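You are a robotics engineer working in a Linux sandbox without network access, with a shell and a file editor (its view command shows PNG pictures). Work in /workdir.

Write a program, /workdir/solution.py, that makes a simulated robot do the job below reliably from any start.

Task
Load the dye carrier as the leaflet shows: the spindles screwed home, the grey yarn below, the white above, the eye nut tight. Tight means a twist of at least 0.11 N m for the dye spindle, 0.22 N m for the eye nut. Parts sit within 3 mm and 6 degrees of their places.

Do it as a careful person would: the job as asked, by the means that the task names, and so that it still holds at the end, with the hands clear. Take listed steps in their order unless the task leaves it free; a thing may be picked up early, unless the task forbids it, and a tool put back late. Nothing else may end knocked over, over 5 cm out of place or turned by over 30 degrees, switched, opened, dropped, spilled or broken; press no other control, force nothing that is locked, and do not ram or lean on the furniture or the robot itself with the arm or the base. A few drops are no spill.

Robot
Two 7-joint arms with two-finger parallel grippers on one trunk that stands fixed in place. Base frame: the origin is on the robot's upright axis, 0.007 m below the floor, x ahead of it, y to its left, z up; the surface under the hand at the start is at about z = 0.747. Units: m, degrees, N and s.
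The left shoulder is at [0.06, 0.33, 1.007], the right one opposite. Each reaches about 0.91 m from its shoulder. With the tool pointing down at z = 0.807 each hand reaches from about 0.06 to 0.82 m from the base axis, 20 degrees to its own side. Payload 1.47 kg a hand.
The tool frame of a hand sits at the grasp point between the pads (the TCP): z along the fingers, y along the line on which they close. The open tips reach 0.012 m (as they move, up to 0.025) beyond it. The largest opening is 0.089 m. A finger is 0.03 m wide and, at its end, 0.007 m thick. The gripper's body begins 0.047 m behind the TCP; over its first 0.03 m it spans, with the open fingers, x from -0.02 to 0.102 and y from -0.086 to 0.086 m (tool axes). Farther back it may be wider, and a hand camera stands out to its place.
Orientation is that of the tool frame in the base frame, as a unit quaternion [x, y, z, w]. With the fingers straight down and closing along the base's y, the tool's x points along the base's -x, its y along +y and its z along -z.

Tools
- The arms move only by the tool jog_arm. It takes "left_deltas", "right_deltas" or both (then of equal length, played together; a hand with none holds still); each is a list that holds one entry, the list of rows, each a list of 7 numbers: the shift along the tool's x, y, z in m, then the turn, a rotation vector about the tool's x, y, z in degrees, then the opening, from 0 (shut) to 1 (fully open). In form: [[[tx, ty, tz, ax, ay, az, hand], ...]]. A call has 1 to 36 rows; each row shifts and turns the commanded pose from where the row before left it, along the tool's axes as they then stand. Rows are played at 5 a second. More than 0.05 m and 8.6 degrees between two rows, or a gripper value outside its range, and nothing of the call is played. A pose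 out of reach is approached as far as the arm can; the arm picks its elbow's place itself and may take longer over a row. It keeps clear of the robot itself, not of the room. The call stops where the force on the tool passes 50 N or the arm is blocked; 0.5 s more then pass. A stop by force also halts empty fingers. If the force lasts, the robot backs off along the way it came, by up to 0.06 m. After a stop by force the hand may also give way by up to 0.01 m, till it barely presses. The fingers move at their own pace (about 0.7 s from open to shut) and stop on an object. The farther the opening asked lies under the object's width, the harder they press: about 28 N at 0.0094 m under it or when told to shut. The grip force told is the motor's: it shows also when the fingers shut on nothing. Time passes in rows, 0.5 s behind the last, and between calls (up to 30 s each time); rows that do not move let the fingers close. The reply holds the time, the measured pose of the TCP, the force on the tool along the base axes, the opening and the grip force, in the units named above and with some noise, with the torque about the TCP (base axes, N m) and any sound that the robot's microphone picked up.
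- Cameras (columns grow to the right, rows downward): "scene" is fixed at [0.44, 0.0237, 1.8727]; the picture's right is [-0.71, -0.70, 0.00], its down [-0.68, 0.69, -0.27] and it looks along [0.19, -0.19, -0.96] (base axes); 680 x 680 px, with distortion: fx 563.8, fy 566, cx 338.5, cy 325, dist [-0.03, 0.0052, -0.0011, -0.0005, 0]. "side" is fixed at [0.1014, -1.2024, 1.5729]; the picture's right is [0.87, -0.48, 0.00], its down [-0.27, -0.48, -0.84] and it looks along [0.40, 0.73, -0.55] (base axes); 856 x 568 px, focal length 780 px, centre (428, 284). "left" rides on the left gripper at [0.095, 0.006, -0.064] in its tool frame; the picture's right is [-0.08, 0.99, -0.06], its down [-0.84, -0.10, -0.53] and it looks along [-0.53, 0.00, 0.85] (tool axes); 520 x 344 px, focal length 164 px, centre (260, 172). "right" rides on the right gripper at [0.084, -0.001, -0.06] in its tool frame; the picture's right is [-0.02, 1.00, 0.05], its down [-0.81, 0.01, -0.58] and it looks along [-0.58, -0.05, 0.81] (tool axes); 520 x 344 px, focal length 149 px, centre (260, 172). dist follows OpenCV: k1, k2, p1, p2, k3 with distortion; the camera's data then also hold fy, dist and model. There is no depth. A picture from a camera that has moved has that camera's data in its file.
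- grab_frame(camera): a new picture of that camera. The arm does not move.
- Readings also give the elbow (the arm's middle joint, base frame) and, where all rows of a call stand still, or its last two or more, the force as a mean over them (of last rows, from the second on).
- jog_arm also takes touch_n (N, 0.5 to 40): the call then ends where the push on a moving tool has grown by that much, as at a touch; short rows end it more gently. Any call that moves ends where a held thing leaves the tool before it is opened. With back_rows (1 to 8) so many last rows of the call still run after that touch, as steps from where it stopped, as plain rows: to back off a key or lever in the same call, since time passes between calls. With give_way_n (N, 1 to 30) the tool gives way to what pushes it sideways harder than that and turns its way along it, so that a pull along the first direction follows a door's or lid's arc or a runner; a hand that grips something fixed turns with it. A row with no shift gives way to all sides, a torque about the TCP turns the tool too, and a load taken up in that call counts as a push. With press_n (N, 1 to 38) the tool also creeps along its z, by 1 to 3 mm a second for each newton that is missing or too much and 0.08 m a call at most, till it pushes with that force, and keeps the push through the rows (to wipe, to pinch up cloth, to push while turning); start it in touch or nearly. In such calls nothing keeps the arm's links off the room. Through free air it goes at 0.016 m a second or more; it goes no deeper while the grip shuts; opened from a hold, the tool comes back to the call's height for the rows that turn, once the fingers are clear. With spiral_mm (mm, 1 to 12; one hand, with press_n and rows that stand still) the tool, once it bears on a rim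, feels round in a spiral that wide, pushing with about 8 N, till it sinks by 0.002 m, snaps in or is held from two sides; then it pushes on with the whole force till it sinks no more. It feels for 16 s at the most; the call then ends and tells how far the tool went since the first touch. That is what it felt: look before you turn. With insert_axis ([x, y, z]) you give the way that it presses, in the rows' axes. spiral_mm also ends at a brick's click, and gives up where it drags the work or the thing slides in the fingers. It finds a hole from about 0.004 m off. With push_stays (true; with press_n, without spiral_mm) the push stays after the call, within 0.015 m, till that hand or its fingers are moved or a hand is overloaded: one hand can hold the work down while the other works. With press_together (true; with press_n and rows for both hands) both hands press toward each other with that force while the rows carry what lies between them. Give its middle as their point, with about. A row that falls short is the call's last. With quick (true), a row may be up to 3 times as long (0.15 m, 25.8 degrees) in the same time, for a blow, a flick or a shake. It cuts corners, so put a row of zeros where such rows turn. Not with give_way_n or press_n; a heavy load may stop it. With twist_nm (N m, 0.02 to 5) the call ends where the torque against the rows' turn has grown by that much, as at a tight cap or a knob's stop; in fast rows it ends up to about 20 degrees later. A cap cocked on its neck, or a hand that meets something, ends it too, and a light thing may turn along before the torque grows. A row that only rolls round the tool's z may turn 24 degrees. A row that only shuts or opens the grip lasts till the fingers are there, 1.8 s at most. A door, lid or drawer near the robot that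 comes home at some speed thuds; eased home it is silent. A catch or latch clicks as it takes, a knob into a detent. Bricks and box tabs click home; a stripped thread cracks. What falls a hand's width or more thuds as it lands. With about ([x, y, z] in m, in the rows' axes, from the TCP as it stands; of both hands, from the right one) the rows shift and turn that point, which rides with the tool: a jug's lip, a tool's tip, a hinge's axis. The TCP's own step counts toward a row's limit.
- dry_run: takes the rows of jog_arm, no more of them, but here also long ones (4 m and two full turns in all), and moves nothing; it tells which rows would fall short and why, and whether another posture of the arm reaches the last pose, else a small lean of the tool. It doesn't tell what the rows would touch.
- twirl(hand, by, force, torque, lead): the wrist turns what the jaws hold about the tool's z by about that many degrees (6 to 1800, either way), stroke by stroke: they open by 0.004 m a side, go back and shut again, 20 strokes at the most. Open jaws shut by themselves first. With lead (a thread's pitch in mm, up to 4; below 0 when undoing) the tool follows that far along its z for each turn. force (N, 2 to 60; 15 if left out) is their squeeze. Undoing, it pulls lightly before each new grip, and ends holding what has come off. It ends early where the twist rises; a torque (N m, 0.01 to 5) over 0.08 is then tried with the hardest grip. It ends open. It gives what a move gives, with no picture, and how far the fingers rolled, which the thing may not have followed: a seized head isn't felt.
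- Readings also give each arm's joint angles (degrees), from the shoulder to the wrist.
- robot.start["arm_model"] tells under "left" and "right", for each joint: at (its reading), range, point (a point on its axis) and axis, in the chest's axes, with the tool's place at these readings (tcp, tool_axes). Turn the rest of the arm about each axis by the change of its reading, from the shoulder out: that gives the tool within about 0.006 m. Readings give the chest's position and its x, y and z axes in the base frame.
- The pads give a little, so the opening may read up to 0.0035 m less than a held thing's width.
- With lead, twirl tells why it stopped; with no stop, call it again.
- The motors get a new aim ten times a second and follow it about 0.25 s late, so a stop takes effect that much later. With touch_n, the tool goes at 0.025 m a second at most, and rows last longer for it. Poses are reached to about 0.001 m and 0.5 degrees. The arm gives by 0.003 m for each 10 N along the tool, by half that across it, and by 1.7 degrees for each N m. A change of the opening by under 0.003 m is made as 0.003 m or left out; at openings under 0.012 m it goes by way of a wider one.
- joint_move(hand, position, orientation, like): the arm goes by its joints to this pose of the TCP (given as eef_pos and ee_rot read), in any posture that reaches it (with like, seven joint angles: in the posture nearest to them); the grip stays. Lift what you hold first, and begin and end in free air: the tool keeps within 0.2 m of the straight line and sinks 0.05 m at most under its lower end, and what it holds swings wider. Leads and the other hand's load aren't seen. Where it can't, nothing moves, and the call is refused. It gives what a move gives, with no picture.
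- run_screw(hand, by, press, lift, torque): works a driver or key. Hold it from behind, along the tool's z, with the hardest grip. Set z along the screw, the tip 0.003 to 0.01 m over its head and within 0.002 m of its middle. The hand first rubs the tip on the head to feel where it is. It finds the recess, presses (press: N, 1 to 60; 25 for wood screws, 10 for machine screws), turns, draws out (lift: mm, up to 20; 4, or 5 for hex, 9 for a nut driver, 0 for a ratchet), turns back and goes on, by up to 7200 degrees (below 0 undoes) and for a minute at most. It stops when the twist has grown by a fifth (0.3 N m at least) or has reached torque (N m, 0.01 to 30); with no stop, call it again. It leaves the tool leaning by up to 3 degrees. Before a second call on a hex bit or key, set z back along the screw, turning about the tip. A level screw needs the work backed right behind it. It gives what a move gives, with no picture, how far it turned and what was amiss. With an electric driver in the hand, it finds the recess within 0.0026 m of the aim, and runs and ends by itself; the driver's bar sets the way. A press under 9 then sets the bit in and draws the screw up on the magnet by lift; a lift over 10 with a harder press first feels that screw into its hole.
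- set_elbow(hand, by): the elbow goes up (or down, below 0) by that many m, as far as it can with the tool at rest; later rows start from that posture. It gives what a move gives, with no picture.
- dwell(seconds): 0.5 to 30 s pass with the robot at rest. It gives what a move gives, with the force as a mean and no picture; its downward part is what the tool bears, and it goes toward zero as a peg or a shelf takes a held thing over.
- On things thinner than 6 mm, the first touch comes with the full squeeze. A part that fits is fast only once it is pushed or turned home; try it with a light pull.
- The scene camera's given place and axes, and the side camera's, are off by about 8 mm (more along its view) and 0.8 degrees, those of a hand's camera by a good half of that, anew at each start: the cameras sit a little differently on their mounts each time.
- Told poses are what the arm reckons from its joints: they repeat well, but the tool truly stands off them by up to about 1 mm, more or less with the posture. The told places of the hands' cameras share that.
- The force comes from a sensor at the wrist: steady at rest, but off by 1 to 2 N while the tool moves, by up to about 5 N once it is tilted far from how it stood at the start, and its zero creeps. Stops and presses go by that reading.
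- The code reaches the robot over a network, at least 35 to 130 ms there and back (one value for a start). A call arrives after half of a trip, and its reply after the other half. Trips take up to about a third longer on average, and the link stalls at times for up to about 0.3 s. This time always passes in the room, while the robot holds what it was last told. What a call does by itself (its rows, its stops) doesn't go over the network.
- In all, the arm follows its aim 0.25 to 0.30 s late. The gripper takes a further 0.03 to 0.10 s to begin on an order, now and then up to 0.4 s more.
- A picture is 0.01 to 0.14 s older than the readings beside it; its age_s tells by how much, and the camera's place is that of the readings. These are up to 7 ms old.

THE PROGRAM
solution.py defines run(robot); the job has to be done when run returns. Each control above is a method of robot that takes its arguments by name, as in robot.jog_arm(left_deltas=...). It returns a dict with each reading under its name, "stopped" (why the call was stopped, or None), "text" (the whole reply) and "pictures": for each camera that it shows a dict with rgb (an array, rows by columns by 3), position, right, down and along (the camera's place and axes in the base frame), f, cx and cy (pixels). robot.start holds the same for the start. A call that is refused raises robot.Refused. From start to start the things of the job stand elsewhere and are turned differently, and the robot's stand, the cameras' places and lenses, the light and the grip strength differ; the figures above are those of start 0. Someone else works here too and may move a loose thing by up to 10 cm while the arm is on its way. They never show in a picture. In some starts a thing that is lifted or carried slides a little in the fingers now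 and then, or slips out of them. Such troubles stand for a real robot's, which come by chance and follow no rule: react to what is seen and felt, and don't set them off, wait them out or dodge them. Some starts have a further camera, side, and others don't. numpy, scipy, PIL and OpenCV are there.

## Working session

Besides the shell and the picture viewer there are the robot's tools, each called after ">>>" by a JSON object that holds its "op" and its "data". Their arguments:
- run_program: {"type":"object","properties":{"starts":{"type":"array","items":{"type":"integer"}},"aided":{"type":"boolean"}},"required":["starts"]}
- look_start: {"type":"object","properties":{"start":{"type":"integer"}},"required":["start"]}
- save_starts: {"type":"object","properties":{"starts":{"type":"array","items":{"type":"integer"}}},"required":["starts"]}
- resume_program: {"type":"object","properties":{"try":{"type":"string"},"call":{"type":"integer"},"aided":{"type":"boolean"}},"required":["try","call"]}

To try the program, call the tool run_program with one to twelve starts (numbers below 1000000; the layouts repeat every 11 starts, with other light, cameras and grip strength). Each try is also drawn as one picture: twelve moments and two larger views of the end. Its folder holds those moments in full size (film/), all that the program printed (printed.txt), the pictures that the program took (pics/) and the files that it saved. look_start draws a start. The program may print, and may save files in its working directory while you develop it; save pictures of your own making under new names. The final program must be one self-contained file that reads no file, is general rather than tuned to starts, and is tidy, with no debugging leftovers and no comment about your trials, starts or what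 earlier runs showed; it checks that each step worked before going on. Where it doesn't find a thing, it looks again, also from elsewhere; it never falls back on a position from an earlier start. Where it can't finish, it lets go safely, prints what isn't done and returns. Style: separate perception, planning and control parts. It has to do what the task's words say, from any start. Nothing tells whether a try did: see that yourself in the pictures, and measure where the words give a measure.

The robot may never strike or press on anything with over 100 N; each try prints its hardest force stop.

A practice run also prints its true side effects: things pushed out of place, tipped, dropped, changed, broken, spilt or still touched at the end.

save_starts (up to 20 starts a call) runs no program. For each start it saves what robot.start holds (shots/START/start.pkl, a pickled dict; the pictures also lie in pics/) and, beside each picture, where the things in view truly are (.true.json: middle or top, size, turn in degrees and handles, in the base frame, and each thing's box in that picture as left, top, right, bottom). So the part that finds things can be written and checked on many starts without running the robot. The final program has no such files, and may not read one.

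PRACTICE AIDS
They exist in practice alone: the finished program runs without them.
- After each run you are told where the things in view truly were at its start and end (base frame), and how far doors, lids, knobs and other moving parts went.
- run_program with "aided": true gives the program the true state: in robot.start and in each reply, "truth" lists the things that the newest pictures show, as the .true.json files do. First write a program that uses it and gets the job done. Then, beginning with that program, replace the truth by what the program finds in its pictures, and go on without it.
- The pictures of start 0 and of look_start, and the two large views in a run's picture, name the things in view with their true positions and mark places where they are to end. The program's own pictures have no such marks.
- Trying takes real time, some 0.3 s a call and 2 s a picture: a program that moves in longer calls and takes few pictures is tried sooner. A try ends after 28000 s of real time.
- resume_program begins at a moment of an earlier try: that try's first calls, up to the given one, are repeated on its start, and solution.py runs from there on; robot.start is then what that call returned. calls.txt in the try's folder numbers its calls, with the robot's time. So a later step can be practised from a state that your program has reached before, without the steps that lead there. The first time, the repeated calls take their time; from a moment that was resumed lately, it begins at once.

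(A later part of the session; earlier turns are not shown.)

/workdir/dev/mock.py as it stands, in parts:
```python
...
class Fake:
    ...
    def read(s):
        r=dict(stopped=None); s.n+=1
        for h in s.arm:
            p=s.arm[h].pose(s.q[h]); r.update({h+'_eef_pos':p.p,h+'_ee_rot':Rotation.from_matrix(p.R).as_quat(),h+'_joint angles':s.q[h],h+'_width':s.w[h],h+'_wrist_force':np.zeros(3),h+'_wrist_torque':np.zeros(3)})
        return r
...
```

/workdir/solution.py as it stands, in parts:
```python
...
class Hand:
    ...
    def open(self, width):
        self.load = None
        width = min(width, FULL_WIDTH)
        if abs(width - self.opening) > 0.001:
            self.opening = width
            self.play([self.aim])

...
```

```bash
cd /workdir && cat build.sh && ./build.sh && wc solution.py && awk 'length>120' solution.py | head; python -m pyflakes solution.py 2>&1 | head; diff -r src /tmp/src_040 && echo same; ls
```

```text
#!/bin/bash
# usage: build.sh [extra dev files...]  -> dev/lib.py (clean) and solution.py (clean + extras)
cd /workdir
python3 - "$@" <<'P'
import glob,sys
s='\n\n\n'.join(open(f).read().strip('\n') for f in sorted(glob.glob('src/*.py')))+'\n'
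open('dev/lib.py','w').write(s)
open('solution.py','w').write(s+''.join('\n\n'+open(f).read() for f in sys.argv[1:]))
P
  2700  15015 131423 solution.py
python3.13: No module named pyflakes
same
__pycache__
build.sh
dev
go
mk
pics
runs
shots
sm
solution.py
src
start0
t
tm
tr
v
```

```bash
cd /workdir && ./tm 40 66 115 124; echo; ./tm 40 64 640 647
```

```text
117 PIC 19 left fetch/pass_over/look
   LOAD dye spindle d [-1.5, 0.0, -12.0] rot -10.7 sc=0.85
118 246.1 r fetch/pass_over/open 0.093 -0.7055 1.0583 F 0.0 0.3 -0.2 w 0.0357 q7 1.0 
121 251.8 r fetch/pass_over/move 0.4003 0.1803 1.0739 F -0.3 0.2 -0.3 w 0.036 q7 -123.5  right hand out of reach, approached as far as the arm can: row 2 (row 2: the
122 253.3 r fetch/pass_over/move 0.3981 0.1813 1.0726 F 0.1 0.0 0.1 w 0.0357 q7 -123.6  right hand out of reach, approached as far as the arm can: row 1 (row 1: the 
MISHAP the right hand fell short of its aim

642 PIC 77 right pick/look_from/look
   SEE True sealing cone m=[0.8914, -0.3718, 0.7366] yaw=-0.0  sc=0.93 moved [-1.7, 0.2, 0.0] err [-0.6, 0.2, -0.4]
643 1170.6 r pick/descend/move 0.8708 -0.3845 0.8101 F 0.8 0.1 1.3 w 0.0496 q7 -65.3 
644 1171.4 r pick/descend/move 0.8679 -0.385 0.8028 F 0.7 0.1 0.3 w 0.0496 q7 -64.9 
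645 1174.0 r pick/descend/feel 0.887 -0.3735 0.758 F 0.8 0.3 0.0 w 0.0496 q7 -59.4 
MISHAP the right hand fell short of its aim
```

```bash
cd /workdir && cat > dev/unused.py <<'P'
import ast,sys,collections
src=open('solution.py').read()
t=ast.parse(src)
defs={}
for n in ast.walk(t):
    if isinstance(n,(ast.FunctionDef,ast.ClassDef)): defs.setdefault(n.name,n.lineno)
for n in t.body:
    if isinstance(n,ast.Assign):
        for x in n.targets:
            for y in ast.walk(x):
                if isinstance(y,ast.Name): defs.setdefault(y.id,n.lineno)
    if isinstance(n,(ast.Import,ast.ImportFrom)):
        for a in n.names: defs.setdefault((a.asname or a.name).split('.')[0],n.lineno)
use=collections.Counter()
for n in ast.walk(t):
    if isinstance(n,ast.Name) and isinstance(n.ctx,ast.Load): use[n.id]+=1
    if isinstance(n,ast.Attribute) and isinstance(n.ctx,ast.Load): use[n.attr]+=1
print('unused top', [(k,v) for k,v in defs.items() if not use[k] and not k.startswith('__')])
for f in ast.walk(t):
    if isinstance(f,ast.FunctionDef):
        st={y.id for y in ast.walk(f) if isinstance(y,ast.Name) and isinstance(y.ctx,ast.Store)}|{a.arg for a in f.args.args}
        ld={y.id for y in ast.walk(f) if isinstance(y,ast.Name) and isinstance(y.ctx,ast.Load)}
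        u=st-ld-{'_','self'}
        if u: print(f.name,f.lineno,u)
at={n.attr for n in ast.walk(t) if isinstance(n,ast.Attribute) and isinstance(n.ctx,ast.Store)}
print('attrs never read',[a for a in at if not use[a]])
P
python dev/unused.py; grep -n -i -E "truth|debug|start [0-9]|trial|earlier run|TODO|open\(" solution.py | head -20
```

```text
unused top []
outline 209 {'eye'}
attrs never read []
2000:    def open(self, width):
2100:        hand.open(max(hand.opening, hand.width + 0.012))
2123:        hand.open(FULL_WIDTH)
2148:        hand.open(0.0)
2232:        hand.open(grasp.opening)
2242:        hand.open(grasp.opening)
2316:                hand.open(hand.width + 0.012)
2367:        taker.open(hold.opening)
2376:        giver.open(giver.width + 0.02)
2485:                hand.open(opening)
2493:        hand.open(opening)
2520:            hand.open(width + 0.012)
2533:        hand.open(grasp.opening)
2543:            hand.open(grasp.opening)
2556:            hand.open(opening)
2570:            hand.open(opening)
2573:            hand.open(opening)
2624:        hand.open(hand.width + 0.012)
```

```bash
cd /workdir && cat src/00_head.py src/90_load.py
```

```text
"""Loads the dye carrier as its leaflet shows.

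Three spindles are screwed into the base.  Each takes a grey package, a spacer, a white package and a
sealing cone.  The star plate, the washer and the eye nut then go on the post.

The file has five parts: geometry, the shapes of things, perception, planning and control.
Units are metres, degrees, newtons and seconds; places are in the robot's base frame unless said otherwise.
"""
from copy import copy
from dataclasses import dataclass, replace
from functools import cached_property
from itertools import product

import cv2
import numpy as np
from scipy.sparse.csgraph import dijkstra
from scipy.spatial import cKDTree
from scipy.spatial.transform import Rotation
# ======================================================================================================================
# Control: loading the carrier
# ======================================================================================================================

STACK = (GREY, SPACER, WHITE, CONE)
SPINDLE_TWIST, NUT_TWIST = 0.2, 0.34
ATTEMPTS = 6


def search_offsets(step):
    """Level offsets at which to try a fit: none, then two widening rounds."""
    return [np.zeros(3), *(step * heading(np.arange(0, 360, 60))), *(2 * step * heading(np.arange(15, 360, 36)))]


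class Job(Workshop):
    """The steps of the leaflet.  Each of them can be begun anew after a mishap."""

    def steps(self):
        """What each step achieves, its method and its arguments."""
        steps = [("the table's height felt", self.touch_table), ("the base within reach", self.bring_base)]
        for number, seat in enumerate(SEATS, 1):
            steps += [(f"spindle {number} started", self.start_screw, SPINDLE, seat + SPINDLE_FOOT * Z, BOSS_TOP),
                      (f"spindle {number} screwed home", self.run_spindle_down),
                      (f"spindle {number} tight", self.tighten_spindle)]
        height = SPINDLE_FOOT + COLLAR_TOP
        for kind in STACK:
            steps += [(f"{kind.name} {number} on", self.stack, kind, seat + height * Z)
                      for number, seat in enumerate(SEATS, 1)]
            height += kind.shape.height
        height = POST_SHOULDER
        for kind in (STAR, WASHER):
            steps.append((f"{kind.name} on", self.stack, kind, height * Z))
            height += kind.shape.height
        return steps + [("eye nut started", self.start_screw, NUT, height * Z, POST_TOP),
                        ("eye nut tight", self.tighten_nut)]

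    def part_at(self, kind, place, yaw=0.0):
        """A part at a place of the kit's drawing, in the base's frame."""
        return Thing(kind, Pose(self.scene.scale * place, rotation(yaw * Z)), self.scene.scale)

    def check_base(self, view, held=None):
        if not self.scene.read_base(view, held):
            raise Mishap("the base isn't where it was")

    def bring_over(self, hand, place, lowest_foot, entry):
        """Holds the load over its place and looks at both.

        Gives the pose that the load has to have with its foot at the height `entry`, and the ways in which it may sit.
        """
        scene, kind = self.scene, hand.load.kind
        yaws = SEAT_BEARINGS if kind is STAR else range(0, 360, 10)
        targets = [(0, (scene.base.pose @ self.part_at(kind, place, yaw).pose).at_height(lowest_foot)) for yaw in yaws]
        if kind in (SPINDLE, NUT):
            targets = self.planner.wound_back(hand.arm, hand.load, targets)
        cloud, lift = self.planner.cloud(), entry - lowest_foot + 0.035
        cloud = cloud[(cloud[:, 2] > lowest_foot + 0.002) & (norm(level(cloud - scene.base.point(place))) > 0.012)]
        plan = self.planner.placing(hand.arm, hand.load, hand.width, targets, lift, hand.posture, cloud)
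        if plan is None:
            raise Mishap(f"the {hand.side} hand can't bring the {kind.name} to its place")
        target = scene.base.pose.inverse() @ plan.option
        self.travel(hand, plan.posture)
        view = hand.look()
        loads = hand.follow_load(view)
        hand.load = loads[0]
        self.check_base(view, hand.held)
        return (scene.base.pose @ target).at_height(entry), loads

    @staticmethod
    def poise(hand, load, target):
        """Holds the load, taken to sit thus, just over a pose; gives the tool's height with the load at that pose."""
        hand.load, pose = load, target @ load.pose.inverse()
        hand.move(pose.shifted(0.018 * Z))
        hand.settle(pose.shifted(0.009 * Z))
        return pose.p[2]

    # Threads

    def start_screw(self, kind, place, thread_top):
        """Sets a spindle or the nut on its thread and turns it till it holds against a light pull."""
        hand = self.fetch(kind)
        top = self.scene.base.point(thread_top * Z)[2]
        target, loads = self.bring_over(hand, place, top, top)
        for offset, load in product(search_offsets(0.0015)[:7], loads):
            entry = self.poise(hand, load, target.shifted(offset))
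            began = hand.posture
            if not hand.feel(hand.aim.at_height(entry - 0.014), 3, CREEP):
                raise Mishap(f"the {kind.name} didn't meet its thread")
            hand.turn(min(hand.arm.roll_room(began)[1] - 3, 300), hand.held.pose.p, press_n=5, twist_nm=0.15)
            if hand.is_held_fast():
                hand.load = None
                self.scene.mounted.append(self.part_at(kind, place))
                return
            hand.move(hand.aim.at_height(entry + 0.02))
            hand.roll(hand.arm.roll_sign * (began[6] - hand.posture[6]))
        raise Mishap(f"the thread of the {kind.name} didn't catch")

    def reach_top(self, top, tips, width, opening):
        """Has a hand stand over the point `top` with its open tips at the height `tips`; gives the hand."""
        for hand in self.hands:
            if norm(level(hand.pose.p - top)) < 0.008:
                hand.open(opening)
                hand.move(Pose(level(top) + hand.pose.p[2] * Z, axes(-Z, hand.aim.x)))
                return hand
        hand = self.hand_of(min(self.planner.workers, key=lambda arm: norm(top - arm.shoulder)))
        local = self.scene.base.pose.local(top)
        pose = Pose(level(top) + (tips + finger_tip(width)) * Z, axes(-Z, top - hand.arm.shoulder))
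        self.check_base(self.look_from(hand, hand.arm.posture(pose.at_height(top[2] + 0.07))))
        pose = pose.shifted(level(self.scene.base.pose.apply(local) - top))
        hand.open(opening)
        hand.settle(pose.at_height(top[2] + 0.04))
        if hand.feel(hand.aim.at_height(pose.p[2]), 4):
            raise Mishap(f"the {hand.side} fingers came down on something")
        return hand

    def check_height(self, hand, part):
        """Lifts the open hand off a screwed part and feels whether the part's top is where it belongs."""
        top = part.pose.p + part.height * Z
        hand.move(hand.aim.at_height(top[2] + 0.045))
        rise = self.touch(hand, top, 0.014) - top[2]
        if rise > 0.003:
            raise Mishap(f"the {part.kind.name} stands {rise * 1000:.0f} mm too high")

    def run_spindle_down(self):
        spindle = self.scene.on_base[-1]
        top, width = spindle.point(SPINDLE_LENGTH * Z), 2 * ROD_RADIUS * spindle.scale
        hand = self.reach_top(top, top[2] - 0.032, width, width + 0.012)
        left, stops = 360 * STUD_LENGTH * spindle.scale / THREAD_PITCH, 0
        while left > 0 and stops < 2:
            hand.roll(hand.arm.roll_room(hand.posture)[0] + 3)
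            began = hand.posture
            hand.grip(width)
            stopped = hand.roll(hand.arm.roll_room(began)[1] - 3, THREAD_PITCH, twist_nm=0.07)
            turned = abs(hand.posture[6] - began[6])
            left -= max(turned, 40)
            stops = stops + 1 if stopped and turned < 14 else 0
            hand.open(width + 0.012)
        self.check_height(hand, spindle)

    def tighten_spindle(self):
        """The thin rod slips in the pads before it is tight, so the last twist is given at the collar."""
        scene, spindle = self.scene, self.scene.on_base[-1]
        for arc in (30, 18):
            plan = self.make_room(lambda planner: planner.tightening(spindle, arc), spindle.pose.p)
            if plan is not None:
                break
        else:
            raise Mishap("there is no room to take the spindle by its collar")
        hand, grasp, planned = self.hand_of(plan.arm), plan.option, scene.base.pose
        hand.open(grasp.opening)
        self.travel(hand, plan.posture)
        self.check_base(hand.look())
        grasp, spindle = replace(grasp, pose=scene.base.pose @ planned.inverse() @ grasp.pose), scene.on_base[-1]
        hand.move(grasp.hover)
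        if hand.feel(grasp.pose, 5) and hand.pose.gap(grasp.pose)[0] > 0.003:
            raise Mishap("the hand met something on its way to the collar")
        start = hand.aim
        for _ in range(12):
            tight = hand.wrench(spindle.pose.p, grasp.width, SPINDLE_TWIST, arc, 2)
            hand.open(grasp.opening)
            hand.move(start)
            if tight:
                break
        else:
            raise Mishap("the spindle doesn't come tight")
        hand.move(grasp.hover, speed=0.08)

    def take_eye(self, hand, width, opening):
        """Grips the nut's eye by its flat sides, whichever way it faces."""
        for _ in range(2):
            if hand.shuts_on(width):
                return
            hand.open(opening)
            hand.face_anew()
        hand.grip(width)

    def tighten_nut(self):
        nut = self.scene.on_base[-1]
        width, opening = 2 * EYE_WIRE * nut.scale, 2 * nut.radius + 0.01
        tips = self.scene.base.point((POST_TOP + NUT_BODY) * Z)[2]
        hand = self.reach_top(nut.pose.p + (nut.height + 0.015) * Z, tips, width, opening)
        for _ in range(26):
            if hand.arm.roll_room(hand.posture)[0] < -180:
                hand.roll(-180)
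            self.take_eye(hand, width, opening)
            stopped = hand.roll(min(180, hand.arm.roll_room(hand.posture)[1]), THREAD_PITCH, 12, twist_nm=0.1)
            hand.open(opening)
            arc = min(30, hand.arm.roll_room(hand.posture)[1])
            tight = stopped and hand.wrench(nut.pose.p, width, NUT_TWIST, arc, 1)
            hand.open(opening)
            if tight:
                return self.check_height(hand, nut)
        raise Mishap("the eye nut doesn't come tight")

    # Rings

    def stack(self, kind, place):
        """Sees to it that a part sits on its spindle or on the post.  After a mishap it may be there already."""
        part = self.part_at(kind, place)
        rise = self.inspect(part) if self.lacks(kind) else None
        if rise is None:
            hand = self.fetch(kind)
            seated = self.thread_on(hand, place)
            rise = self.scene.height_on_peg(hand.look(), part)
            if rise is None:
                rise = self.inspect(part)
            elif seated:
                rise = 0
        if rise is not None and rise > 0.005:
            self.press_down(kind, place)
            rise = self.inspect(part)
        if rise is None or rise > 0.009:
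            raise Mishap(f"the {kind.name} isn't down in its place")
        self.scene.mounted.append(part)

    def peg_top(self, kind, place):
        return self.scene.base.point(level(place) + (SPINDLE_FOOT + SPINDLE_LENGTH if kind in STACK else POST_TOP) * Z)

    def thread_on(self, hand, place):
        """Puts the held part over its peg, and lets go as low as the peg allows, which comes up against the palm.

        A thin ring that has tilted in the pads binds on the peg, and is let go there.
        Tells whether the part was felt to touch down in its place.
        """
        kind = hand.load.kind
        seat, top = self.scene.base.point(place)[2], self.peg_top(kind, place)[2]
        depth = min(top - seat, (hand.pose.p - hand.held.pose.p)[2] + PALM - 0.006)
        least_depth = 0.007 if kind in (SPACER, CONE, WASHER) else min(0.02, top - seat - 0.008)
        target, loads = self.bring_over(hand, place, top - depth, top)
        for offset, load in product(search_offsets(0.0025 if kind in STACK else 0.001), loads):
            entry = self.poise(hand, load, target.shifted(offset))
            touched = self.ease_on(hand, entry, depth, least_depth)
            if entry - hand.pose.p[2] >= least_depth:
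                break
            hand.move(hand.aim.at_height(entry + 0.012), speed=SLOW)
        else:
            raise Mishap(f"the {kind.name} doesn't go on")
        if not touched and depth == top - seat:
            touched = hand.feel(hand.aim.at_height(entry - depth - 0.003), 3, CREEP)
        seated = touched and hand.held.foot < seat + 0.0025
        hand.open(hand.width + 0.012)
        hand.move(hand.aim.at_height(entry + 0.04))
        return seated

    @staticmethod
    def ease_on(hand, entry, depth, least_depth):
        """Lowers the load, which gives way to the peg's taper and is pushed anew while it gains ground there.

        Tells whether it was held up.
        """
        force = 8 if hand.load.kind.shape is PACKAGE else 4.5
        for _ in range(6):
            before = hand.pose
            touched = (hand.feel(hand.aim.at_height(entry - 0.009), force, CREEP / 2, give_way_n=1.5)
                       or hand.feel(hand.aim.at_height(entry - depth + 0.002), 5, give_way_n=1.5))
            if not 0.002 < entry - hand.pose.p[2] < least_depth or hand.pose.gap(before)[0] < 0.0002:
                break
        return touched

    def press_down(self, kind, place):
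        """Levels a part that hangs cocked on its peg: the finger tips come down on it at both sides of the peg."""
        top = self.peg_top(kind, place)
        opening = 2 * (ROD_RADIUS if kind in STACK else STUD_RADIUS) + 0.007
        hand = self.reach_top(top + kind.shape.height * Z, top[2] + kind.shape.height + 0.015, opening, opening)
        above = hand.aim.p[2]
        down = max(top[2] - 0.028, self.scene.base.point(place + kind.shape.height * Z)[2]) + finger_tip(opening)
        for _ in range(4):
            hand.feel(hand.aim.at_height(down - 0.004), 8, 2 * CREEP)
            reached = hand.pose.p[2]
            hand.move(hand.aim.at_height(above))
            if reached < down + 0.004:
                return
            hand.face_anew()
        raise Mishap(f"the {kind.name} stays stuck on its peg")

    def inspect(self, part):
        """How far above its place a part sits, as seen from the side, or None if it isn't there."""
        base = self.scene.base
        middle = base.pose.apply(part.middle)
        workers = sorted(map(self.hand_of, self.planner.workers), key=self.is_parked)
        for turn, hand in product((0, 40, -40, 80, -80, 130, -130, 180), workers):
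            yaw = bearing(middle - base.middle) + turn
            posture = self.planner.viewing(hand.arm, middle + 0.1 * heading(yaw), 0, yaw, 0.12)
            if posture is not None:
                view = self.look_from(hand, posture)
                self.check_base(view)
                return self.scene.height_on_peg(view, part)
        raise Mishap(f"there is no view of the place of the {part.kind.name}")

    # The whole

    def persist(self, method, *arguments):
        """Does a step, with a fresh look at everything after each mishap; tells whether it was done."""
        for attempt in range(ATTEMPTS):
            try:
                if attempt:
                    self.withdraw()
                if attempt or self.scene.base is None:
                    self.survey()
                if self.scene.base_measured and not self.planner.workers:
                    self.bring_base()
                method(*arguments)
                return True
            except Mishap as mishap:
                print(f"Trouble: {mishap}.")
        return False

    def run(self):
        steps = self.steps()
        while steps and self.persist(*steps[0][1:]):
            steps.pop(0)
        self.persist(self.withdraw)
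        print("Not done: " + ", ".join(step[0] for step in steps) + "." if steps else "The carrier is loaded.")


def run(robot):
    Job(robot).run()
```

```bash
cd /workdir && sed -n 150,230p solution.py
```

```text
    """Points and tangents along a straight edge."""
    count = max(1, int(norm(b - a) / EDGE_STEP))
    share = (np.arange(count)[:, None] + 0.5) / count
    return a + share * (b - a), np.tile(unit(b - a), (count, 1))


class Drum:
    """An upright cylinder or cut-off cone.  `circles` are the radii of bores and marks on its faces."""

    def __init__(self, radius, bottom, top, top_radius=None, circles=(), at=(0, 0, 0)):
        self.ends = [(np.add(at, bottom * Z), radius), (np.add(at, top * Z), top_radius or radius)]
        self.circles = circles
        self.slope = (self.ends[1][1] - radius) / (top - bottom)
        normals = heading(np.arange(FACETS) * 360 / FACETS) - self.slope * Z
        offsets = -normals @ self.ends[0][0] - radius * np.cos(np.pi / FACETS)
        sides = np.column_stack([normals, offsets]) / np.hypot(1, self.slope)
        self.hulls = [np.vstack([sides, [0, 0, -1, at[2] + bottom], [0, 0, 1, -at[2] - top]])]

    def outline(self, eye):
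        (low, r_low), (high, r_high) = self.ends
        sight = eye - low
        horizon = r_low + self.slope * sight[2]
        edges = []
        for (centre, radius), faces_eye in zip(self.ends, (eye[2] < low[2], eye[2] > high[2])):
            for r in (radius, *self.circles) if faces_eye else (radius,):
                out = rim(r, EDGE_STEP)
                out = out[faces_eye | (out @ sight > horizon)]
                edges.append((centre + r * out, out[:, [1, 0, 2]] * (-1, 1, 0)))
        if abs(horizon) < norm(sight[:2]):
            aside = np.degrees(np.arccos(horizon / norm(sight[:2])))
            flanks = heading(bearing(sight) + np.array([-aside, aside]))
            edges += [segment(low + r_low * out, high + r_high * out) for out in flanks]
        return edges

    @cached_property
    def skin(self):
        (low, r_low), (high, r_high) = self.ends
        length = np.hypot(norm(high - low), r_high - r_low)
        hoops = [(low + t * (high - low), r_low + t * (r_high - r_low)) for t in spaced(0, 1, SKIN_STEP / length)]
        inner = min(self.circles, default=0.0) + 0.001
        hoops += [(centre, r) for centre, radius in self.ends for r in spaced(inner, radius, SKIN_STEP)[:-1]]
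        return np.vstack([centre + r * rim(r, SKIN_STEP) for centre, r in hoops])


class Box:
    """A box between two corners, turned about z by `yaw`."""

    def __init__(self, low, high, yaw=0, step=SKIN_STEP):
        self.low, self.high, self.R = np.array(low, float), np.array(high, float), rotation(yaw * Z)
        self.step = step
        planes = np.column_stack([np.vstack([self.R.T, -self.R.T]), np.concatenate([-self.high, self.low])])
        self.hulls = [np.resize(planes, (FACETS + 2, 4))]

    @cached_property
    def edges(self):
        corners = np.array(list(product(*zip(self.low, self.high))))
        return [segment(self.R @ a, self.R @ b) for a in corners for b in corners
                if np.sum(a != b) == 1 and np.all(a <= b)]

    def outline(self, eye):
        return self.edges

    @cached_property
    def skin(self):
        grid = np.array(list(product(*(spaced(a, b, self.step) for a, b in zip(self.low, self.high)))))
        return grid[np.any((grid == self.low) | (grid == self.high), axis=1)] @ self.R.T


class Loop:
    """A ring of round wire that stands in the x-z plane."""

    def __init__(self, radius, wire, height):
        self.out = rim(radius, EDGE_STEP)[:, [0, 2, 1]]
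        self.core = height * Z + radius * self.out
        self.wire = wire
        self.hulls = []

    def outline(self, eye):
        along = np.cross(Y, self.out)
        across = unit(np.cross(along, eye - self.core))
        return [(self.core + side * self.wire * across, along) for side in (-1, 1)]
```

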